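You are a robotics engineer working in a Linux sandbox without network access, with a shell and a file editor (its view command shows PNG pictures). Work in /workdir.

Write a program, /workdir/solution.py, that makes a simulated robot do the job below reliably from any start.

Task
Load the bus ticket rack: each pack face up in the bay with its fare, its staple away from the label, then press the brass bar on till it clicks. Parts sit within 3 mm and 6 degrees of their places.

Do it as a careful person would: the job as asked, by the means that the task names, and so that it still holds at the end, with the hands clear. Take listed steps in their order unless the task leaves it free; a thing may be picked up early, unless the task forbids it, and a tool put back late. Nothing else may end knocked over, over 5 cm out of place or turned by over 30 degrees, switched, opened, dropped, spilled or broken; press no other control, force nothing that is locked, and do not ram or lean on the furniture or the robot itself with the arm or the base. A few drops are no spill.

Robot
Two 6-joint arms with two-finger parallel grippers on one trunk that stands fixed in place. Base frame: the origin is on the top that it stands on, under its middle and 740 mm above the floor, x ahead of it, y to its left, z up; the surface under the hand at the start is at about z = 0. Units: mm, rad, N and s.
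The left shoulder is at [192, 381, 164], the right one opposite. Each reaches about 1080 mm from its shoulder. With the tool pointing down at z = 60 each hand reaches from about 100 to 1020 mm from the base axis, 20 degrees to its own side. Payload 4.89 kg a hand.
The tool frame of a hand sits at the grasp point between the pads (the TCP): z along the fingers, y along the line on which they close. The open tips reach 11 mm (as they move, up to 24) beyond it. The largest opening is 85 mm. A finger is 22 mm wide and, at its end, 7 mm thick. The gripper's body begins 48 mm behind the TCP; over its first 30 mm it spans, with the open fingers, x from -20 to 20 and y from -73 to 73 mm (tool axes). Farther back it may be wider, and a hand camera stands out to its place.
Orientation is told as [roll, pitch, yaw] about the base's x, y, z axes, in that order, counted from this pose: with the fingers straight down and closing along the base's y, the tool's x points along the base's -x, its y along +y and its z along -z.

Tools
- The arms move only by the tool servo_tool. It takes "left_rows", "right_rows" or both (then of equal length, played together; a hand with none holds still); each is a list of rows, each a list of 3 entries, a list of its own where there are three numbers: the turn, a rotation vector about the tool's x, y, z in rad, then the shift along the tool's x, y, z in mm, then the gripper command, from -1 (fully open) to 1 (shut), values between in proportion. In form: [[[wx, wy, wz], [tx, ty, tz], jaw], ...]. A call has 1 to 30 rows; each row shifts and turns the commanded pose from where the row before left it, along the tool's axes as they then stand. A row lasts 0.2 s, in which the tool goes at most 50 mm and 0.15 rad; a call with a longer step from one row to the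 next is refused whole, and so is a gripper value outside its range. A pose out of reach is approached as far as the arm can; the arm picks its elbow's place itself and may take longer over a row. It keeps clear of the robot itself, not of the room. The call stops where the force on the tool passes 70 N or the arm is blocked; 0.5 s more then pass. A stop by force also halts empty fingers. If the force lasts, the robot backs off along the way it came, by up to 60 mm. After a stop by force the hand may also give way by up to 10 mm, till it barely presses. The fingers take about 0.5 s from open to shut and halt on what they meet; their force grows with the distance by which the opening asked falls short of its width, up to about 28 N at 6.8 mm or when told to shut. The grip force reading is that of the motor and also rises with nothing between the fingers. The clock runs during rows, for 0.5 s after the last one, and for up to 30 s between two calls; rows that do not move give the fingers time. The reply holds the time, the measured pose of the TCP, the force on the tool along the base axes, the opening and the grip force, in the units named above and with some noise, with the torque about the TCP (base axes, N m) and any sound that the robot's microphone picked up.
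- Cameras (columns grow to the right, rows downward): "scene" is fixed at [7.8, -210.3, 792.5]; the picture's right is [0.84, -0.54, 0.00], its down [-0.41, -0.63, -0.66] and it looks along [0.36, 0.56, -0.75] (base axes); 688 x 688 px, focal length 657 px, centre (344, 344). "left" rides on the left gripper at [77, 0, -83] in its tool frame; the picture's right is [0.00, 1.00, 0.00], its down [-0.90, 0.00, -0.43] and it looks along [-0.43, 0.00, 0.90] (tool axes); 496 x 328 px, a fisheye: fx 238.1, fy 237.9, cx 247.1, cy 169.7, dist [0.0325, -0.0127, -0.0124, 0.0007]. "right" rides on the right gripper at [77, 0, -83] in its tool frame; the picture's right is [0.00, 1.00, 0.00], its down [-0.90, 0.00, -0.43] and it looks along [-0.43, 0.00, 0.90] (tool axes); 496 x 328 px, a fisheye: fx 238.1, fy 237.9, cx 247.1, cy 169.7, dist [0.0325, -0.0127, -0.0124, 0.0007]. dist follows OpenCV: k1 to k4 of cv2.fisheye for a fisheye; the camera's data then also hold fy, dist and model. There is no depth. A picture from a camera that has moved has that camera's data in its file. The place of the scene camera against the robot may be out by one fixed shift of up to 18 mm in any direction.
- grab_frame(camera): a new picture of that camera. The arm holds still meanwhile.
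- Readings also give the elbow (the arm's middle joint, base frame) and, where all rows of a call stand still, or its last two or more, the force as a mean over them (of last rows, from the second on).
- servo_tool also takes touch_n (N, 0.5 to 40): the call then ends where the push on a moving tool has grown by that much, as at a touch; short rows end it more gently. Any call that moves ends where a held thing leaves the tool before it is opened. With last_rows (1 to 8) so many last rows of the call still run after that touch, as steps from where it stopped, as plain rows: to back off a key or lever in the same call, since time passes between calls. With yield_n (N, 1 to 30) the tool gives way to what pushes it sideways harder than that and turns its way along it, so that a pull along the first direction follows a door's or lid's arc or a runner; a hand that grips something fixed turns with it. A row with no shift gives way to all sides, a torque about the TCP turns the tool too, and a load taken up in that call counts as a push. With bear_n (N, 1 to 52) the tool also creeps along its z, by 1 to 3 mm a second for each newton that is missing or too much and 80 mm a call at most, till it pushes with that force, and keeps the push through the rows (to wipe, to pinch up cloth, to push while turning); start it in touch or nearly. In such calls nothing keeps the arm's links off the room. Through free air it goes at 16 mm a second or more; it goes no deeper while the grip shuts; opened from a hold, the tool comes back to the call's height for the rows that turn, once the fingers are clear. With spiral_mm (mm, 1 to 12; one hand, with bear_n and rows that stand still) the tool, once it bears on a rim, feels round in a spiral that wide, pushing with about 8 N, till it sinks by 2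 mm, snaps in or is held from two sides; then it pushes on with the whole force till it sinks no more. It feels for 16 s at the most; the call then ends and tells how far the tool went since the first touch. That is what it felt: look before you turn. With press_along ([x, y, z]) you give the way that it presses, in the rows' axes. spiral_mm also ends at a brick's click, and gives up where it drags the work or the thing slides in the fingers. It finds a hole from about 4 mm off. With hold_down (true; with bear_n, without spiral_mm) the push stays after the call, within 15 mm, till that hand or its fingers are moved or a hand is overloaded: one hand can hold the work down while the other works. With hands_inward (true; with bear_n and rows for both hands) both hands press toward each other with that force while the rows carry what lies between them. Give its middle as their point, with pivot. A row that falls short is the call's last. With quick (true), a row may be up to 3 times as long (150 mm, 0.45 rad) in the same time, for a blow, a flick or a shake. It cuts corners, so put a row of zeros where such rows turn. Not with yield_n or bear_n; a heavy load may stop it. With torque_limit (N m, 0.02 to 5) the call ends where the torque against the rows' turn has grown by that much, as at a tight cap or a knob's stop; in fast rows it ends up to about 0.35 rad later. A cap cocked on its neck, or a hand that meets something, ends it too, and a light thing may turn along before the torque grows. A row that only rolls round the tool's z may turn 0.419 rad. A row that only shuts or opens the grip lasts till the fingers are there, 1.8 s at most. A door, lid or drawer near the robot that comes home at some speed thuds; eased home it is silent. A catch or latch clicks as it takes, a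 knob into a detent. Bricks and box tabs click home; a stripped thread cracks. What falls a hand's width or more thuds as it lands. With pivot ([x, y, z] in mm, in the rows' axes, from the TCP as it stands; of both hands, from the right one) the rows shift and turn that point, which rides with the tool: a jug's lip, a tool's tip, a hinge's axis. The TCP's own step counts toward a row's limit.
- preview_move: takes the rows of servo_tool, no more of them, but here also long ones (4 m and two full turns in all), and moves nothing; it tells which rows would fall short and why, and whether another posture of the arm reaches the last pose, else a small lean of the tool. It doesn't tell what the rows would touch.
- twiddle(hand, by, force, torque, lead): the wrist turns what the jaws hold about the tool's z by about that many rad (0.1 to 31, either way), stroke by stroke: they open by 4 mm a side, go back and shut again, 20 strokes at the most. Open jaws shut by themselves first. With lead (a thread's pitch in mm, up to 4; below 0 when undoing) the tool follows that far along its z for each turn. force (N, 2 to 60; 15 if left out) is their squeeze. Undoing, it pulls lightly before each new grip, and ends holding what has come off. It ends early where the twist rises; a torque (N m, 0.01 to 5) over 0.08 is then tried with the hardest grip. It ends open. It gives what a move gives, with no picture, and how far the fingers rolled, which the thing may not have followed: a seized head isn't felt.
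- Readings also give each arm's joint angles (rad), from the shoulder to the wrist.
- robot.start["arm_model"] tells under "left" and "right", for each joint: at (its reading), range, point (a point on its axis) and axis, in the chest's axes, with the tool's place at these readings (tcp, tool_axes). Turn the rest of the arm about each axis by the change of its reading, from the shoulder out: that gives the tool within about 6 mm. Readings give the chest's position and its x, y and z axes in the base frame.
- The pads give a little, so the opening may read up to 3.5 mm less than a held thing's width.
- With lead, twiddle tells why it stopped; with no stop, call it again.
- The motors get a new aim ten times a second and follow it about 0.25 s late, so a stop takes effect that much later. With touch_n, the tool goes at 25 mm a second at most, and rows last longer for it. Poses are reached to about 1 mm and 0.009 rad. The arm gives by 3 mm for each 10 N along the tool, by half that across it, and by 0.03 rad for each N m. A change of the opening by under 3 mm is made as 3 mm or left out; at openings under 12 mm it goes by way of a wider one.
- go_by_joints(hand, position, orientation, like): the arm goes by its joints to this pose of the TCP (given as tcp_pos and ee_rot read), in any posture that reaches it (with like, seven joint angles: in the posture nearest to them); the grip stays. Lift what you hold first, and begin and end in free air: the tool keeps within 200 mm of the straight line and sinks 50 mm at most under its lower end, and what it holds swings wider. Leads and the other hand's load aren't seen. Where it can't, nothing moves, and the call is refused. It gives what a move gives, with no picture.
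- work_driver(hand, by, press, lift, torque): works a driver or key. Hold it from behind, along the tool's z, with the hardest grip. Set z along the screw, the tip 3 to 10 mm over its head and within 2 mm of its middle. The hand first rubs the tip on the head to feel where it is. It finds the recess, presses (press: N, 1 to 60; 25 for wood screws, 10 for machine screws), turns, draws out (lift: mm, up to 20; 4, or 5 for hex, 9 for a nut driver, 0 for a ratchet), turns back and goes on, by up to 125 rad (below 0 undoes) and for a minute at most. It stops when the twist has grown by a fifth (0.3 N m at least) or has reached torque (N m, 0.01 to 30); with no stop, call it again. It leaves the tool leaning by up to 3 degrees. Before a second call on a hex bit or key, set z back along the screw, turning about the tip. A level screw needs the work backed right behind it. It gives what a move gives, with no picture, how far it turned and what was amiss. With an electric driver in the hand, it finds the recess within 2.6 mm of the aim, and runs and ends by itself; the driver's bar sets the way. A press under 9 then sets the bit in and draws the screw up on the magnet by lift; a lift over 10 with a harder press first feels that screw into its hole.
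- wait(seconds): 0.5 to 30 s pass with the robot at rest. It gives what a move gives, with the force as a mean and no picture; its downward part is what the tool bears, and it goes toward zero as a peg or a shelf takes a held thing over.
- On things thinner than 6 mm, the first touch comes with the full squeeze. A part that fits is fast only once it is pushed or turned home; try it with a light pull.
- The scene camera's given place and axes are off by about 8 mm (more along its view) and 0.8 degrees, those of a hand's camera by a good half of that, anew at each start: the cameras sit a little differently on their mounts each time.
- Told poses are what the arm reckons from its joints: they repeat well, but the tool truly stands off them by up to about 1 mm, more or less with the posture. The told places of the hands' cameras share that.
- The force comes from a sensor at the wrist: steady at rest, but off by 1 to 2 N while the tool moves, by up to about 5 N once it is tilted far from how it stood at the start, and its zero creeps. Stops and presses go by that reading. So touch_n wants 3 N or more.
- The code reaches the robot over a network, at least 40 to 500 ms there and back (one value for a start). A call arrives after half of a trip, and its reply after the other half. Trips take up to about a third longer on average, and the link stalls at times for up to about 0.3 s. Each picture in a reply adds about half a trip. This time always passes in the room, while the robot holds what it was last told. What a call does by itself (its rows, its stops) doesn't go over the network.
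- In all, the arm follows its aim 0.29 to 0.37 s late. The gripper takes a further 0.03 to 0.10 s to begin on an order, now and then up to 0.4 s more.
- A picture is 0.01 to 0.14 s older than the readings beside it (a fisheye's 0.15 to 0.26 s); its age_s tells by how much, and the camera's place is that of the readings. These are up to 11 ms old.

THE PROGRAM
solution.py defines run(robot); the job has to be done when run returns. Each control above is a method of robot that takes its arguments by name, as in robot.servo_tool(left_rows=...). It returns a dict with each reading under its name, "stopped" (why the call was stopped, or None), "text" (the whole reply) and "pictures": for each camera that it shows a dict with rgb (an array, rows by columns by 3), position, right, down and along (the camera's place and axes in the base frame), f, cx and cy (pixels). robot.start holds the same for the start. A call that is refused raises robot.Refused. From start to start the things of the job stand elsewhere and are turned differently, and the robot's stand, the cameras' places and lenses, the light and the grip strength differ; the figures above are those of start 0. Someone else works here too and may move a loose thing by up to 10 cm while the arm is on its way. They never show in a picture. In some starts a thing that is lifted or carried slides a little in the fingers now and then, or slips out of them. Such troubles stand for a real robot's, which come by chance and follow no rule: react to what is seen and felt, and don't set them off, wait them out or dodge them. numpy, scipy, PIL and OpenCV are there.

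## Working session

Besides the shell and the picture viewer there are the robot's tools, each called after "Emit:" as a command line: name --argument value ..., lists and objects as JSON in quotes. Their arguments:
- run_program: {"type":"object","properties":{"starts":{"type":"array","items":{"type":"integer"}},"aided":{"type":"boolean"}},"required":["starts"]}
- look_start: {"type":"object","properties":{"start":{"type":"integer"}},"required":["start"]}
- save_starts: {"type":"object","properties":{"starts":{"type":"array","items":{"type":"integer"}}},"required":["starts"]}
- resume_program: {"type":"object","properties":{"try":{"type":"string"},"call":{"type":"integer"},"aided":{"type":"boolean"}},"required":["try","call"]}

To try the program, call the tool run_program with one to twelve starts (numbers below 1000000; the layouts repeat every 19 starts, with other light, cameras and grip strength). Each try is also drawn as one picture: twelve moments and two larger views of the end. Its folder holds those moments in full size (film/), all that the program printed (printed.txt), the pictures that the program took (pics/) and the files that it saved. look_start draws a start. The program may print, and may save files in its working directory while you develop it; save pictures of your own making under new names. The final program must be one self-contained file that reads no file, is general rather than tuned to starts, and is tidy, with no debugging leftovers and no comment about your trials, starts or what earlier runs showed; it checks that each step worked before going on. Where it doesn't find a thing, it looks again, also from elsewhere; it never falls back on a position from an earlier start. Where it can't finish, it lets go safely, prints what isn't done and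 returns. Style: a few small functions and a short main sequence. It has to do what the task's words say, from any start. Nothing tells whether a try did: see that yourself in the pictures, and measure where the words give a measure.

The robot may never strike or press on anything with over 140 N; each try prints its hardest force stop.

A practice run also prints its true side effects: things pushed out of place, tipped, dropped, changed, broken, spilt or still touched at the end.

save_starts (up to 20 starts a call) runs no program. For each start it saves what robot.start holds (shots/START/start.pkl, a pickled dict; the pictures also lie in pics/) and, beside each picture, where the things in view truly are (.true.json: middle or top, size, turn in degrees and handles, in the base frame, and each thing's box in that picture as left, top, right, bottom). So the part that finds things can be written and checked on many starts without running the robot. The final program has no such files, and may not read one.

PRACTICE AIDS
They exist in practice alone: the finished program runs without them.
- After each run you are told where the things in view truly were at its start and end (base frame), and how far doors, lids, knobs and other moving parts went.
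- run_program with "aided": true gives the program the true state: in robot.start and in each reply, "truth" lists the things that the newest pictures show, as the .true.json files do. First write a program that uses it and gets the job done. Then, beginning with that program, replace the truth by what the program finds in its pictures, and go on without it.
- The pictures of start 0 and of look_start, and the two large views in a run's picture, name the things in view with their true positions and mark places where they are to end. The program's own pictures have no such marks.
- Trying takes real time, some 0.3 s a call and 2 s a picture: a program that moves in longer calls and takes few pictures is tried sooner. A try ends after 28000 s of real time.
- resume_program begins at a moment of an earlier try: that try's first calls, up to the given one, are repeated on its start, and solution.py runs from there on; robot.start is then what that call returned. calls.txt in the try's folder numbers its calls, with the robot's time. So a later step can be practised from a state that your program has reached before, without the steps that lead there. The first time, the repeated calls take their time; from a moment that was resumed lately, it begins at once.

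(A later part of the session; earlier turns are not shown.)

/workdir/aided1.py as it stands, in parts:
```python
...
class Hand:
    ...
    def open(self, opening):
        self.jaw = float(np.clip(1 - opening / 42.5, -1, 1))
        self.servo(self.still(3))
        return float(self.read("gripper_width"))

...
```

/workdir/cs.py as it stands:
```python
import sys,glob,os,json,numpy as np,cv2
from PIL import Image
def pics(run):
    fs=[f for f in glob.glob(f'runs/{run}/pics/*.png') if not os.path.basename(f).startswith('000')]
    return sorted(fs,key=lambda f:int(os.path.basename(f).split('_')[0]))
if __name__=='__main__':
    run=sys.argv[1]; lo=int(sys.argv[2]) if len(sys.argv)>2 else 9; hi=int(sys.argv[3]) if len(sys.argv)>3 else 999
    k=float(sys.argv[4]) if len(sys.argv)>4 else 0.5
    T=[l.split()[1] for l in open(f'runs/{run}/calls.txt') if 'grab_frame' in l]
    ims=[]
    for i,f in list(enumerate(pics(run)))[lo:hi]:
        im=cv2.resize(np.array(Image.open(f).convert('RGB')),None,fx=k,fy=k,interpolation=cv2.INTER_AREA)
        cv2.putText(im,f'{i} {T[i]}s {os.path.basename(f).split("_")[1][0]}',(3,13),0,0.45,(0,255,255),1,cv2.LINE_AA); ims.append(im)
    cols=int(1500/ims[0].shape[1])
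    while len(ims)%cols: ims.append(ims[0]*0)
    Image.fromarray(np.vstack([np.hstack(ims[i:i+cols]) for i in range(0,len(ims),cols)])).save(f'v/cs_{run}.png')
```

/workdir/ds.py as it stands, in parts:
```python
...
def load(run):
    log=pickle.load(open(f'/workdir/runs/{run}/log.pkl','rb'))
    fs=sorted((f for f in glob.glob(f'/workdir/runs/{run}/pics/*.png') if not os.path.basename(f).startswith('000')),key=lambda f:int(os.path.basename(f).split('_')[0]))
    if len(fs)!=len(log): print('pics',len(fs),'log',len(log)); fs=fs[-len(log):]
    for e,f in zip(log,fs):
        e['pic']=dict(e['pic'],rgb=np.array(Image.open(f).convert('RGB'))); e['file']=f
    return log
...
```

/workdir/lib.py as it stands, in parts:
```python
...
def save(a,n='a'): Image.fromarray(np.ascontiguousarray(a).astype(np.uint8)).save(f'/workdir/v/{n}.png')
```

Emit:
run_program --starts '[194,195,196,197,198,199,200,201,202,203,204,205]'

```text
start 194: the program ran to its end; ended at 364 s after 222 calls; force stops 0; side effects: none; picture: runs/030_start194/film.png
truly, at the start (base frame, mm): ticket rack middle [379.0, 189.0, 23.0], turned -86.0 degrees; cream ticket pack middle [289.0, 518.0, 7.0], turned -64.0 degrees; yellow ticket pack middle [250.0, 255.0, 7.0], turned 179.0 degrees; purple ticket pack middle [269.0, 1.0, 7.0], turned 9.0 degrees; orange ticket pack middle [195.0, 353.0, 7.0], turned 100.0 degrees; green ticket pack middle [256.0, 141.0, 7.0], turned -59.0 degrees; blue ticket pack middle [147.0, 280.0, 7.0], turned 113.0 degrees; keeper bar middle [514.0, 290.0, 11.0], turned -91.0 degrees; leaflet middle [643.0, 213.0, 133.0], turned -91.0 degrees; letter k block middle [455.0, -175.0, 12.0], turned -95.0 degrees; letter j block middle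 [390.0, -175.0, 12.0], turned -93.0 degrees; letter r block middle [325.0, -112.0, 12.0], turned -101.0 degrees; leaflet middle [639.0, -330.0, 133.0], turned -90.0 degrees; letter l block middle [325.0, -175.0, 12.0], turned -96.0 degrees; letter u block middle [260.0, -112.0, 12.0], turned -83.0 degrees
truly, at the end (base frame, mm): ticket rack middle [379.0, 189.0, 23.0], turned -86.0 degrees; cream ticket pack middle [378.0, 314.0, 27.0], turned -86.0 degrees; yellow ticket pack middle [382.0, 264.0, 27.0], turned -86.0 degrees; purple ticket pack middle [385.0, 215.0, 27.0], turned -86.0 degrees; orange ticket pack middle [388.0, 165.0, 27.0], turned -86.0 degrees; green ticket pack middle [392.0, 115.0, 27.0], turned -86.0 degrees; blue ticket pack middle [396.0, 65.0, 27.0], turned -86.0 degrees; keeper bar middle [401.0, 190.0, 46.0], turned -86.0 degrees; leaflet middle [643.0, 213.0, 133.0], turned -91.0 degrees; leaflet middle [639.0, -330.0, 133.0], turned -90.0 degrees; type chase middle [375.0, -330.0, 8.0], turned -90.0 degrees; letter k block middle [455.0, -175.0, 12.0], turned -95.0 degrees; letter j block middle [390.0, -175.0, 12.0], turned -93.0 degrees; letter l block middle [325.0, -175.0, 12.0], turned -96.0 degrees; letter u block middle [260.0, -175.0, 12.0], turned -101.0 degrees; letter r block middle [325.0, -112.0, 12.0], turned -101.0 degrees
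Done: all six packs are in their bays and the bar has clicked on.

start 195: the program ran to its end; ended at 375 s after 199 calls; force stops 0; side effects: none; picture: runs/030_start195/film.png
truly, at the start (base frame, mm): ticket rack middle [382.0, 219.0, 23.0], turned -91.0 degrees; cream ticket pack middle [186.0, 152.0, 7.0], turned 55.0 degrees; yellow ticket pack middle [263.0, 243.0, 7.0], turned -113.0 degrees; purple ticket pack middle [376.0, -52.0, 7.0], turned -22.0 degrees; orange ticket pack middle [218.0, 370.0, 7.0], turned -76.0 degrees; green ticket pack middle [273.0, -5.0, 7.0], turned -104.0 degrees; blue ticket pack middle [135.0, 20.0, 7.0], turned -177.0 degrees; keeper bar middle [466.0, 169.0, 11.0], turned -91.0 degrees; letter r block middle [325.0, -162.0, 12.0], turned -101.0 degrees; leaflet middle [640.0, 258.0, 133.0], turned -92.0 degrees; letter u block middle [260.0, -162.0, 12.0], turned -83.0 degrees; letter j block middle [390.0, -225.0, 12.0], turned -93.0 degrees; letter l block middle [325.0, -225.0, 12.0], turned -96.0 degrees; letter k block middle [455.0, -225.0, 12.0], turned -95.0 degrees; letter u block middle [260.0, -225.0, 12.0], turned -101.0 degrees
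truly, at the end (base frame, mm): ticket rack middle [382.0, 220.0, 23.0], turned -91.0 degrees; cream ticket pack middle [392.0, 344.0, 27.0], turned -91.0 degrees; yellow ticket pack middle [391.0, 295.0, 27.0], turned -91.0 degrees; purple ticket pack middle [390.0, 245.0, 27.0], turned -91.0 degrees; orange ticket pack middle [390.0, 195.0, 27.0], turned -91.0 degrees; green ticket pack middle [389.0, 145.0, 27.0], turned -91.0 degrees; blue ticket pack middle [387.0, 95.0, 27.0], turned -91.0 degrees; keeper bar middle [404.0, 219.0, 46.0], turned -91.0 degrees; leaflet middle [640.0, 258.0, 133.0], turned -92.0 degrees
Done: all six packs are in their bays and the bar has clicked on.

start 196: the program ran to its end; ended at 396 s after 236 calls; force stops 0; side effects: none; picture: runs/030_start196/film.png
truly, at the start (base frame, mm): ticket rack middle [371.0, 255.0, 23.0], turned -95.0 degrees; cream ticket pack middle [246.0, 280.0, 7.0], turned 68.0 degrees; yellow ticket pack middle [240.0, 216.0, 7.0], turned 95.0 degrees; purple ticket pack middle [142.0, 124.0, 7.0], turned 154.0 degrees; orange ticket pack middle [112.0, 287.0, 7.0], turned 132.0 degrees; green ticket pack middle [265.0, -62.0, 7.0], turned -89.0 degrees; blue ticket pack middle [399.0, -34.0, 7.0], turned 1.0 degrees; keeper bar middle [473.0, 260.0, 11.0], turned -91.0 degrees; letter k block middle [455.0, -175.0, 12.0], turned -95.0 degrees; letter r block middle [325.0, -112.0, 12.0], turned -101.0 degrees; leaflet middle [639.0, 248.0, 133.0], turned -91.0 degrees; letter j block middle [390.0, -175.0, 12.0], turned -93.0 degrees; letter l block middle [325.0, -175.0, 12.0], turned -96.0 degrees; letter u block middle [260.0, -112.0, 12.0], turned -83.0 degrees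; letter u block middle [260.0, -175.0, 12.0], turned -101.0 degrees
truly, at the end (base frame, mm): ticket rack middle [371.0, 256.0, 23.0], turned -95.0 degrees; cream ticket pack middle [391.0, 379.0, 27.0], turned -95.0 degrees; yellow ticket pack middle [386.0, 330.0, 27.0], turned -95.0 degrees; purple ticket pack middle [382.0, 280.0, 27.0], turned -95.0 degrees; orange ticket pack middle [377.0, 230.0, 27.0], turned -96.0 degrees; green ticket pack middle [372.0, 181.0, 27.0], turned -95.0 degrees; blue ticket pack middle [368.0, 131.0, 27.0], turned -95.0 degrees; keeper bar middle [393.0, 254.0, 46.0], turned -95.0 degrees; leaflet middle [639.0, 248.0, 133.0], turned -91.0 degrees; letter r block middle [325.0, -112.0, 12.0], turned -101.0 degrees
Done: all six packs are in their bays and the bar has clicked on.

start 197: the program ran to its end; ended at 408 s after 234 calls; force stops 0; side effects: none; picture: runs/030_start197/film.png
truly, at the start (base frame, mm): ticket rack middle [377.0, 230.0, 23.0], turned -90.0 degrees; cream ticket pack middle [283.0, -15.0, 7.0], turned -50.0 degrees; yellow ticket pack middle [220.0, 183.0, 7.0], turned 89.0 degrees; purple ticket pack middle [189.0, 79.0, 7.0], turned -72.0 degrees; orange ticket pack middle [329.0, 462.0, 7.0], turned 168.0 degrees; green ticket pack middle [287.0, 238.0, 7.0], turned -4.0 degrees; blue ticket pack middle [235.0, 366.0, 7.0], turned 63.0 degrees; keeper bar middle [478.0, 205.0, 11.0], turned -89.0 degrees; leaflet middle [610.0, 225.0, 133.0], turned -90.0 degrees; letter k block middle [455.0, -175.0, 12.0], turned -95.0 degrees; letter r block middle [325.0, -112.0, 12.0], turned -101.0 degrees; letter j block middle [390.0, -175.0, 12.0], turned -93.0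 degrees; letter l block middle [325.0, -175.0, 12.0], turned -96.0 degrees; letter u block middle [260.0, -112.0, 12.0], turned -83.0 degrees; letter u block middle [260.0, -175.0, 12.0], turned -101.0 degrees; leaflet middle [639.0, -330.0, 133.0], turned -90.0 degrees
truly, at the end (base frame, mm): ticket rack middle [378.0, 230.0, 23.0], turned -90.0 degrees; cream ticket pack middle [385.0, 355.0, 27.0], turned -90.0 degrees; yellow ticket pack middle [386.0, 305.0, 27.0], turned -90.0 degrees; purple ticket pack middle [385.0, 255.0, 27.0], turned -90.0 degrees; orange ticket pack middle [385.0, 206.0, 27.0], turned -90.0 degrees; green ticket pack middle [385.0, 155.0, 27.0], turned -90.0 degrees; blue ticket pack middle [386.0, 106.0, 27.0], turned -90.0 degrees; keeper bar middle [399.0, 230.0, 46.0], turned -90.0 degrees; leaflet middle [610.0, 225.0, 133.0], turned -90.0 degrees; leaflet middle [639.0, -330.0, 133.0], turned -90.0 degrees; type chase middle [375.0, -330.0, 8.0], turned -90.0 degrees; letter k block middle [455.0, -175.0, 12.0], turned -95.0 degrees; letter j block middle [390.0, -175.0, 12.0], turned -93.0 degrees; letter l block middle [325.0, -175.0, 12.0], turned -96.0 degrees; letter u block middle [260.0, -175.0, 12.0], turned -101.0 degrees; letter r block middle [325.0, -112.0, 12.0], turned -101.0 degrees
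Done: all six packs are in their bays and the bar has clicked on.

start 198: the program ran to its end; ended at 350 s after 202 calls; force stops 0; side effects: none; picture: runs/030_start198/film.png
truly, at the start (base frame, mm): ticket rack middle [388.0, 232.0, 23.0], turned -93.0 degrees; cream ticket pack middle [249.0, 441.0, 7.0], turned -73.0 degrees; yellow ticket pack middle [293.0, 314.0, 7.0], turned 174.0 degrees; purple ticket pack middle [461.0, -26.0, 7.0], turned -49.0 degrees; orange ticket pack middle [270.0, 19.0, 7.0], turned -46.0 degrees; green ticket pack middle [199.0, 357.0, 7.0], turned -136.0 degrees; blue ticket pack middle [278.0, 140.0, 7.0], turned -166.0 degrees; keeper bar middle [482.0, 276.0, 11.0], turned -90.0 degrees; letter r block middle [325.0, -112.0, 12.0], turned -101.0 degrees; letter u block middle [260.0, -112.0, 12.0], turned -83.0 degrees; letter j block middle [390.0, -175.0, 12.0], turned -93.0 degrees; letter l block middle [325.0, -175.0, 12.0], turned -96.0 degrees; letter k block middle [455.0, -175.0, 12.0], turned -95.0 degrees; letter u block middle [260.0, -175.0, 12.0], turned -101.0 degrees; leaflet middle [625.0, 261.0, 133.0], turned -93.0 degrees
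truly, at the end (base frame, mm): ticket rack middle [388.0, 232.0, 23.0], turned -93.0 degrees; cream ticket pack middle [402.0, 357.0, 27.0], turned -93.0 degrees; yellow ticket pack middle [400.0, 307.0, 27.0], turned -93.0 degrees; purple ticket pack middle [398.0, 257.0, 27.0], turned -93.0 degrees; orange ticket pack middle [395.0, 207.0, 27.0], turned -93.0 degrees; green ticket pack middle [392.0, 157.0, 27.0], turned -93.0 degrees; blue ticket pack middle [390.0, 107.0, 27.0], turned -93.0 degrees; keeper bar middle [410.0, 231.0, 46.0], turned -93.0 degrees; leaflet middle [625.0, 261.0, 133.0], turned -93.0 degrees; letter r block middle [325.0, -112.0, 12.0], turned -101.0 degrees
Done: all six packs are in their bays and the bar has clicked on.

start 199: the program ran to its end; ended at 419 s after 238 calls; force stops 0; side effects: none; picture: runs/030_start199/film.png
truly, at the start (base frame, mm): ticket rack middle [384.0, 257.0, 23.0], turned -88.0 degrees; cream ticket pack middle [295.0, 14.0, 7.0], turned -169.0 degrees; yellow ticket pack middle [139.0, 262.0, 7.0], turned -78.0 degrees; purple ticket pack middle [259.0, 162.0, 7.0], turned -81.0 degrees; orange ticket pack middle [344.0, 538.0, 7.0], turned -128.0 degrees; green ticket pack middle [160.0, 2.0, 7.0], turned 127.0 degrees; blue ticket pack middle [233.0, 278.0, 7.0], turned -45.0 degrees; keeper bar middle [488.0, 183.0, 11.0], turned -94.0 degrees; leaflet middle [641.0, 235.0, 133.0], turned -91.0 degrees; letter r block middle [325.0, -112.0, 12.0], turned -101.0 degrees; letter k block middle [455.0, -175.0, 12.0], turned -95.0 degrees; letter j block middle [390.0, -175.0, 12.0], turned -93.0 degrees; letter l block middle [325.0, -175.0, 12.0], turned -96.0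 degrees; letter u block middle [260.0, -112.0, 12.0], turned -83.0 degrees; letter u block middle [260.0, -175.0, 12.0], turned -101.0 degrees; leaflet middle [639.0, -330.0, 133.0], turned -90.0 degrees
truly, at the end (base frame, mm): ticket rack middle [384.0, 257.0, 23.0], turned -88.0 degrees; cream ticket pack middle [388.0, 382.0, 27.0], turned -88.0 degrees; yellow ticket pack middle [389.0, 333.0, 27.0], turned -88.0 degrees; purple ticket pack middle [391.0, 283.0, 27.0], turned -88.0 degrees; orange ticket pack middle [392.0, 233.0, 27.0], turned -88.0 degrees; green ticket pack middle [394.0, 183.0, 27.0], turned -88.0 degrees; blue ticket pack middle [397.0, 133.0, 27.0], turned -88.0 degrees; keeper bar middle [406.0, 258.0, 46.0], turned -88.0 degrees; leaflet middle [641.0, 235.0, 133.0], turned -91.0 degrees; leaflet middle [639.0, -330.0, 133.0], turned -90.0 degrees; type chase middle [375.0, -330.0, 8.0], turned -90.0 degrees; letter k block middle [455.0, -175.0, 12.0], turned -95.0 degrees; letter j block middle [390.0, -175.0, 12.0], turned -93.0 degrees; letter l block middle [325.0, -175.0, 12.0], turned -96.0 degrees; letter u block middle [260.0, -175.0, 12.0], turned -101.0 degrees; letter r block middle [325.0, -112.0, 12.0], turned -101.0 degrees
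Done: all six packs are in their bays and the bar has clicked on.

start 200: the program ran to its end; ended at 400 s after 224 calls; force stops 0; side effects: none; picture: runs/030_start200/film.png
truly, at the start (base frame, mm): ticket rack middle [378.0, 194.0, 23.0], turned -90.0 degrees; cream ticket pack middle [197.0, 345.0, 7.0], turned -166.0 degrees; yellow ticket pack middle [324.0, 475.0, 7.0], turned 26.0 degrees; purple ticket pack middle [185.0, 70.0, 7.0], turned -42.0 degrees; orange ticket pack middle [123.0, 239.0, 7.0], turned -39.0 degrees; green ticket pack middle [234.0, 245.0, 7.0], turned -57.0 degrees; blue ticket pack middle [242.0, -28.0, 7.0], turned 152.0 degrees; keeper bar middle [494.0, 128.0, 11.0], turned -102.0 degrees; letter r block middle [325.0, -112.0, 12.0], turned -101.0 degrees; letter u block middle [260.0, -112.0, 12.0], turned -83.0 degrees; letter j block middle [390.0, -175.0, 12.0], turned -93.0 degrees; letter l block middle [325.0, -175.0, 12.0], turned -96.0 degrees; letter k block middle [455.0, -175.0, 12.0], turned -95.0 degrees; leaflet middle [650.0, 213.0, 133.0], turned -90.0 degrees; letter u block middle [260.0, -175.0, 12.0], turned -101.0 degrees
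truly, at the end (base frame, mm): ticket rack middle [378.0, 194.0, 23.0], turned -90.0 degrees; cream ticket pack middle [386.0, 319.0, 27.0], turned -90.0 degrees; yellow ticket pack middle [386.0, 269.0, 27.0], turned -90.0 degrees; purple ticket pack middle [386.0, 219.0, 27.0], turned -90.0 degrees; orange ticket pack middle [386.0, 169.0, 27.0], turned -90.0 degrees; green ticket pack middle [386.0, 119.0, 27.0], turned -90.0 degrees; blue ticket pack middle [386.0, 69.0, 27.0], turned -90.0 degrees; keeper bar middle [400.0, 194.0, 46.0], turned -90.0 degrees; leaflet middle [639.0, -330.0, 133.0], turned -90.0 degrees; leaflet middle [650.0, 213.0, 133.0], turned -90.0 degrees; type chase middle [375.0, -330.0, 8.0], turned -90.0 degrees; letter k block middle [455.0, -175.0, 12.0], turned -95.0 degrees; letter j block middle [390.0, -175.0, 12.0], turned -93.0 degrees; letter l block middle [325.0, -175.0, 12.0], turned -96.0 degrees; letter u block middle [260.0, -175.0, 12.0], turned -101.0 degrees; letter r block middle [325.0, -112.0, 12.0], turned -101.0 degrees
Done: all six packs are in their bays and the bar has clicked on.

start 201: the program ran to its end; ended at 392 s after 255 calls; force stops 0; side effects: none; picture: runs/030_start201/film.png
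truly, at the start (base frame, mm): ticket rack middle [367.0, 162.0, 23.0], turned 91.0 degrees; cream ticket pack middle [173.0, 158.0, 7.0], turned -170.0 degrees; yellow ticket pack middle [256.0, 297.0, 7.0], turned 99.0 degrees; purple ticket pack middle [133.0, 248.0, 7.0], turned -168.0 degrees; orange ticket pack middle [183.0, 370.0, 7.0], turned -49.0 degrees; green ticket pack middle [247.0, 155.0, 7.0], turned 21.0 degrees; blue ticket pack middle [283.0, -82.0, 7.0], turned -7.0 degrees; keeper bar middle [481.0, 103.0, 11.0], turned 93.0 degrees; leaflet middle [629.0, 184.0, 133.0], turned -93.0 degrees; letter r block middle [325.0, -162.0, 12.0], turned -101.0 degrees; letter k block middle [455.0, -225.0, 12.0], turned -95.0 degrees; letter j block middle [390.0, -225.0, 12.0], turned -93.0 degrees; letter u block middle [260.0, -162.0, 12.0], turned -83.0 degrees; letter l block middle [325.0, -225.0, 12.0], turned -96.0 degrees; letter u block middle [260.0, -225.0, 12.0], turned -101.0 degrees
truly, at the end (base frame, mm): ticket rack middle [367.0, 162.0, 23.0], turned 91.0 degrees; cream ticket pack middle [363.0, 37.0, 27.0], turned 91.0 degrees; yellow ticket pack middle [361.0, 87.0, 27.0], turned 91.0 degrees; purple ticket pack middle [361.0, 137.0, 27.0], turned 91.0 degrees; orange ticket pack middle [359.0, 187.0, 27.0], turned 91.0 degrees; green ticket pack middle [358.0, 237.0, 27.0], turned 91.0 degrees; blue ticket pack middle [358.0, 287.0, 27.0], turned 91.0 degrees; keeper bar middle [346.0, 162.0, 46.0], turned 91.0 degrees; leaflet middle [629.0, 184.0, 133.0], turned -93.0 degrees; letter r block middle [325.0, -162.0, 12.0], turned -101.0 degrees; letter u block middle [260.0, -162.0, 12.0], turned -83.0 degrees
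Done: all six packs are in their bays and the bar has clicked on.

start 202: the program ran to its end; ended at 347 s after 221 calls; force stops 0; side effects: none; picture: runs/030_start202/film.png
truly, at the start (base frame, mm): ticket rack middle [391.0, 246.0, 23.0], turned -91.0 degrees; cream ticket pack middle [186.0, 228.0, 7.0], turned 93.0 degrees; yellow ticket pack middle [175.0, 323.0, 7.0], turned -127.0 degrees; purple ticket pack middle [274.0, 294.0, 7.0], turned 174.0 degrees; orange ticket pack middle [150.0, 164.0, 7.0], turned 72.0 degrees; green ticket pack middle [260.0, 153.0, 7.0], turned -29.0 degrees; blue ticket pack middle [269.0, 21.0, 7.0], turned -60.0 degrees; keeper bar middle [481.0, 231.0, 11.0], turned -89.0 degrees; letter r block middle [325.0, -112.0, 12.0], turned -101.0 degrees; letter u block middle [260.0, -112.0, 12.0], turned -83.0 degrees; letter j block middle [390.0, -175.0, 12.0], turned -93.0 degrees; letter l block middle [325.0, -175.0, 12.0], turned -96.0 degrees; letter k block middle [455.0, -175.0, 12.0], turned -95.0 degrees; letter u block middle [260.0, -175.0, 12.0], turned -101.0 degrees; leaflet middle [626.0, 227.0, 133.0], turned -86.0 degrees
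truly, at the end (base frame, mm): ticket rack middle [391.0, 246.0, 23.0], turned -91.0 degrees; cream ticket pack middle [400.0, 371.0, 27.0], turned -91.0 degrees; yellow ticket pack middle [399.0, 321.0, 27.0], turned -91.0 degrees; purple ticket pack middle [399.0, 271.0, 27.0], turned -91.0 degrees; orange ticket pack middle [398.0, 221.0, 27.0], turned -91.0 degrees; green ticket pack middle [398.0, 171.0, 27.0], turned -91.0 degrees; blue ticket pack middle [398.0, 121.0, 27.0], turned -91.0 degrees; keeper bar middle [413.0, 246.0, 46.0], turned -91.0 degrees; leaflet middle [626.0, 227.0, 133.0], turned -86.0 degrees; letter r block middle [325.0, -112.0, 12.0], turned -101.0 degrees
Done: all six packs are in their bays and the bar has clicked on.

start 203: the program ran to its end; ended at 497 s after 287 calls; force stops 0; side effects: none; picture: runs/030_start203/film.png
truly, at the start (base frame, mm): ticket rack middle [384.0, 220.0, 23.0], turned -90.0 degrees; cream ticket pack middle [276.0, 437.0, 7.0], turned 158.0 degrees; yellow ticket pack middle [263.0, 259.0, 7.0], turned -153.0 degrees; purple ticket pack middle [275.0, -5.0, 7.0], turned -83.0 degrees; orange ticket pack middle [281.0, 148.0, 7.0], turned -174.0 degrees; green ticket pack middle [117.0, 126.0, 7.0], turned 154.0 degrees; blue ticket pack middle [155.0, 346.0, 7.0], turned 159.0 degrees; keeper bar middle [473.0, 171.0, 11.0], turned -93.0 degrees; leaflet middle [623.0, 275.0, 133.0], turned -91.0 degrees; letter r block middle [325.0, -112.0, 12.0], turned -101.0 degrees; letter k block middle [455.0, -175.0, 12.0], turned -95.0 degrees; letter j block middle [390.0, -175.0, 12.0], turned -93.0 degrees; letter l block middle [325.0, -175.0, 12.0], turned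 -96.0 degrees; letter u block middle [260.0, -112.0, 12.0], turned -83.0 degrees; letter u block middle [260.0, -175.0, 12.0], turned -101.0 degrees
truly, at the end (base frame, mm): ticket rack middle [384.0, 220.0, 23.0], turned -90.0 degrees; cream ticket pack middle [390.0, 345.0, 27.0], turned -89.0 degrees; yellow ticket pack middle [391.0, 295.0, 27.0], turned -90.0 degrees; purple ticket pack middle [391.0, 246.0, 27.0], turned -90.0 degrees; orange ticket pack middle [392.0, 195.0, 27.0], turned -90.0 degrees; green ticket pack middle [392.0, 146.0, 27.0], turned -90.0 degrees; blue ticket pack middle [392.0, 95.0, 27.0], turned -90.0 degrees; keeper bar middle [405.0, 220.0, 46.0], turned -90.0 degrees; leaflet middle [623.0, 275.0, 133.0], turned -91.0 degrees; letter r block middle [325.0, -112.0, 12.0], turned -101.0 degrees; letter u block middle [260.0, -112.0, 12.0], turned -83.0 degrees
Done: all six packs are in their bays and the bar has clicked on.

start 204: the program ran to its end; ended at 404 s after 239 calls; force stops 0; side effects: none; picture: runs/030_start204/film.png
truly, at the start (base frame, mm): ticket rack middle [377.0, 230.0, 23.0], turned -90.0 degrees; cream ticket pack middle [186.0, 240.0, 7.0], turned -178.0 degrees; yellow ticket pack middle [299.0, 518.0, 7.0], turned -148.0 degrees; purple ticket pack middle [393.0, -42.0, 7.0], turned 20.0 degrees; orange ticket pack middle [250.0, 395.0, 7.0], turned -37.0 degrees; green ticket pack middle [271.0, 87.0, 7.0], turned 104.0 degrees; blue ticket pack middle [158.0, 21.0, 7.0], turned 54.0 degrees; keeper bar middle [485.0, 285.0, 11.0], turned -94.0 degrees; leaflet middle [626.0, 131.0, 133.0], turned -89.0 degrees; letter k block middle [455.0, -175.0, 12.0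], turned -95.0 degrees; letter r block middle [325.0, -112.0, 12.0], turned -101.0 degrees; letter j block middle [390.0, -175.0, 12.0], turned -93.0 degrees; letter l block middle [325.0, -175.0, 12.0], turned -96.0 degrees; letter u block middle [260.0, -112.0, 12.0], turned -83.0 degrees; letter u block middle [260.0, -175.0, 12.0], turned -101.0 degrees; leaflet middle [639.0, -330.0, 133.0], turned -90.0 degrees
truly, at the end (base frame, mm): ticket rack middle [378.0, 230.0, 23.0], turned -90.0 degrees; cream ticket pack middle [385.0, 355.0, 27.0], turned -90.0 degrees; yellow ticket pack middle [385.0, 305.0, 27.0], turned -90.0 degrees; purple ticket pack middle [386.0, 256.0, 27.0], turned -90.0 degrees; orange ticket pack middle [385.0, 205.0, 27.0], turned -90.0 degrees; green ticket pack middle [386.0, 156.0, 27.0], turned -90.0 degrees; blue ticket pack middle [386.0, 106.0, 27.0], turned -90.0 degrees; keeper bar middle [399.0, 230.0, 46.0], turned -90.0 degrees; leaflet middle [639.0, -330.0, 133.0], turned -90.0 degrees; leaflet middle [626.0, 131.0, 133.0], turned -89.0 degrees; type chase middle [375.0, -330.0, 8.0], turned -90.0 degrees; letter k block middle [455.0, -175.0, 12.0], turned -95.0 degrees; letter j block middle [390.0, -175.0, 12.0], turned -93.0 degrees; letter l block middle [325.0, -175.0, 12.0], turned -96.0 degrees; letter u block middle [260.0, -175.0, 12.0], turned -101.0 degrees; letter r block middle [325.0, -112.0, 12.0], turned -101.0 degrees
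Done: all six packs are in their bays and the bar has clicked on.

start 205: the program ran to its end; ended at 437 s after 254 calls; force stops 0; side effects: none; picture: runs/030_start205/film.png
truly, at the start (base frame, mm): ticket rack middle [373.0, 203.0, 23.0], turned -88.0 degrees; cream ticket pack middle [274.0, 267.0, 7.0], turned -5.0 degrees; yellow ticket pack middle [170.0, 364.0, 7.0], turned 151.0 degrees; purple ticket pack middle [238.0, -27.0, 7.0], turned 142.0 degrees; orange ticket pack middle [251.0, 128.0, 7.0], turned -170.0 degrees; green ticket pack middle [148.0, 144.0, 7.0], turned 103.0 degrees; blue ticket pack middle [262.0, 366.0, 7.0], turned -78.0 degrees; keeper bar middle [484.0, 85.0, 11.0], turned -89.0 degrees; leaflet middle [631.0, 144.0, 133.0], turned -88.0 degrees; letter r block middle [325.0, -162.0, 12.0], turned -101.0 degrees; letter k block middle [455.0, -225.0, 12.0], turned -95.0 degrees; letter j block middle [390.0, -225.0, 12.0], turned -93.0 degrees; letter u block middle [260.0, -162.0, 12.0], turned -83.0 degrees; letter l block middle [325.0, -225.0, 12.0], turned -96.0 degrees; letter u block middle [260.0, -225.0, 12.0], turned -101.0 degrees
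truly, at the end (base frame, mm): ticket rack middle [374.0, 203.0, 23.0], turned -88.0 degrees; cream ticket pack middle [378.0, 329.0, 27.0], turned -88.0 degrees; yellow ticket pack middle [379.0, 278.0, 27.0], turned -89.0 degrees; purple ticket pack middle [381.0, 229.0, 27.0], turned -88.0 degrees; orange ticket pack middle [382.0, 179.0, 27.0], turned -89.0 degrees; green ticket pack middle [384.0, 129.0, 27.0], turned -89.0 degrees; blue ticket pack middle [385.0, 79.0, 27.0], turned -89.0 degrees; keeper bar middle [395.0, 204.0, 46.0], turned -88.0 degrees; leaflet middle [631.0, 144.0, 133.0], turned -88.0 degrees
Done: all six packs are in their bays and the bar has clicked on.
```

```bash
cd /workdir && cat > chk30.py <<'EOF'
import numpy as np,json
from cs import pics
E={194:"379 189 -86|378 314 -86|382 264 -86|385 215 -86|388 165 -86|392 115 -86|396 65 -86|401 190 -86",
195:"382 220 -91|392 344 -91|391 295 -91|390 245 -91|390 195 -91|389 145 -91|387 95 -91|404 219 -91",
196:"371 256 -95|391 379 -95|386 330 -95|382 280 -95|377 230 -96|372 181 -95|368 131 -95|393 254 -95",
197:"378 230 -90|385 355 -90|386 305 -90|385 255 -90|385 206 -90|385 155 -90|386 106 -90|399 230 -90",
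198:"388 232 -93|402 357 -93|400 307 -93|398 257 -93|395 207 -93|392 157 -93|390 107 -93|410 231 -93",
199:"384 257 -88|388 382 -88|389 333 -88|391 283 -88|392 233 -88|394 183 -88|397 133 -88|406 258 -88",
200:"378 194 -90|386 319 -90|386 269 -90|386 219 -90|386 169 -90|386 119 -90|386 69 -90|400 194 -90",
201:"367 162 91|363 37 91|361 87 91|361 137 91|359 187 91|358 237 91|358 287 91|346 162 91",
202:"391 246 -91|400 371 -91|399 321 -91|399 271 -91|398 221 -91|398 171 -91|398 121 -91|413 246 -91",
203:"384 220 -90|390 345 -89|391 295 -90|391 246 -90|392 195 -90|392 146 -90|392 95 -90|405 220 -90",
204:"378 230 -90|385 355 -90|385 305 -90|386 256 -90|385 205 -90|386 156 -90|386 106 -90|399 230 -90",
205:"374 203 -88|378 329 -88|379 278 -89|381 229 -88|382 179 -89|384 129 -89|385 79 -89|395 204 -88"}
for s,t in E.items():
    P=np.array([list(map(float,p.split())) for p in t.split('|')]); a=np.radians(P[0,2]+90); R=np.array([[np.cos(a),-np.sin(a)],[np.sin(a),np.cos(a)]])
    want=np.array([(7.75,125-50*i) for i in range(6)]+[(21.75,0)])
    err=np.linalg.norm((P[1:,:2]-P[0,:2])@R-want,axis=1).max(); turn=np.abs(P[1:,2]-P[0,2]).max()
    seq=''
    for i,f in enumerate(pics(f'030_start{s}')):
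        j=json.load(open(f[:-3]+'json')); r,d,al=(np.array(j[k]) for k in('right','down','along'))
        x=-0.9031*d-0.4296*al; z=-0.4296*d+0.9031*al; tcp=np.array(j['position'])-77*x+83*z
        q=(tcp[:2]-P[0,:2])@R; b=np.linalg.norm(want-q,axis=1)
        c=str(b.argmin()+1) if b[:6].min()<9 and tcp[2]<88 else 'B' if b[6]<9 and tcp[2]<100 else 'p' if tcp[2]<112 and (abs(q[0])>65 or abs(q[1])>190) and i>8 else '.'
        seq+=c
    print(s,f'worst {err:.1f} mm {turn:.0f} deg',len(seq),seq[9:])
EOF
python3 chk30.py
```

```text
194 worst 0.6 mm 0 deg 41 p33p55p22p66p44.....p11..pp.B...
195 worst 0.8 mm 0 deg 36 p66p55p33p11p22p44..pp.B...
196 worst 1.6 mm 1 deg 37 p55p66p33p22pp44p11..pp.B...
197 worst 1.2 mm 0 deg 42 p11p333p22p55p66.....p44..pp.B...
198 worst 1.0 mm 0 deg 36 p44p33p66p22p55p11..pp.B...
199 worst 1.1 mm 0 deg 43 p55p11p33p22ppp66.....p44..pp.B...
200 worst 0.2 mm 0 deg 41 p66p33p44p55p11.....p22..pp.B...
201 worst 1.6 mm 0 deg 37 p66p11p55p33p22pp44..pp.B...
202 worst 1.4 mm 0 deg 41 p66p55.....p44p11p33p22..pp.B...
203 worst 1.8 mm 1 deg 43 pp....p33p55p44p22pp66p11..pp.B...
204 worst 1.0 mm 0 deg 42 p66p33p55p111p44.....p22..pp.B...
205 worst 1.3 mm 1 deg 37 p33p55p44p11pp22p66..pp.B...
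```

```bash
cd /workdir && python3 - <<'EOF'
from cs import *
want=[(196,[21,22]),(197,[13,14,15]),(199,[21,22,23]),(201,[24,25]),(202,[14,15,16,17,19,20]),(203,[9,10,11,13,15,16,27,28]),(204,[19,20,21]),(205,[21,22])]
ims=[]
for s,idx in want:
    run=f'030_start{s}'; T=[l.split()[1] for l in open(f'runs/{run}/calls.txt') if 'grab_frame' in l]; F=pics(run)
    for i in idx:
        im=cv2.resize(np.array(Image.open(F[i]).convert('RGB')),None,fx=.6,fy=.6,interpolation=cv2.INTER_AREA)
        cv2.putText(im,f'{s}/{i} {T[i]}s {os.path.basename(F[i]).split("_")[1][0]}',(3,15),0,0.55,(0,255,255),1,cv2.LINE_AA); ims.append(im)
        j=json.load(open(F[i][:-3]+'json')); d,al=np.array(j['down']),np.array(j['along'])
        print(s,i,T[i],(np.array(j['position'])-77*(-0.9031*d-0.4296*al)+83*(-0.4296*d+0.9031*al)).round(),end='; ')
    print()
while len(ims)%5: ims.append(ims[0]*0)
Image.fromarray(np.vstack([np.hstack(ims[i:i+5]) for i in range(0,len(ims),5)])).save('v/a.png')
EOF
```

```text
196 21 224.2 [111. 289.  91.]; 196 22 270.4 [169.   1.  96.]; 
197 13 116.6 [386. 257.  83.]; 197 14 128.4 [386. 256.  84.]; 197 15 141.2 [386. 256.  84.]; 
199 21 219.7 [233. 277.  97.]; 199 22 235.8 [240. 170.  96.]; 199 23 239.0 [234. 240.  96.]; 
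201 24 255.9 [187. 365.  91.]; 201 25 299.4 [170.  -0.  96.]; 
202 14 113.9 [398. 172.  84.]; 202 15 122.0 [419. 103.  96.]; 202 16 128.4 [261.  20. 170.]; 202 17 130.9 [260. 230. 170.]; 202 19 135.7 [421.  21. 169.]; 202 20 143.4 [150. 165.  96.]; 
203 9 75.2 [274.  -4.  96.]; 203 10 91.4 [274.  -4.  96.]; 203 11 94.4 [259.  21. 170.]; 203 13 102.5 [421. 221. 170.]; 203 15 110.2 [360. -56.  97.]; 203 16 125.3 [390. 245.  84.]; 203 27 281.9 [161. 344.  91.]; 203 28 341.8 [171.   1.  96.]; 
204 19 198.7 [384. 356.  85.]; 204 20 209.6 [386. 355.  84.]; 204 21 219.0 [384. 355.  83.]; 
205 21 246.9 [174. 363.  89.]; 205 22 303.5 [170.   1.  96.]; 
```

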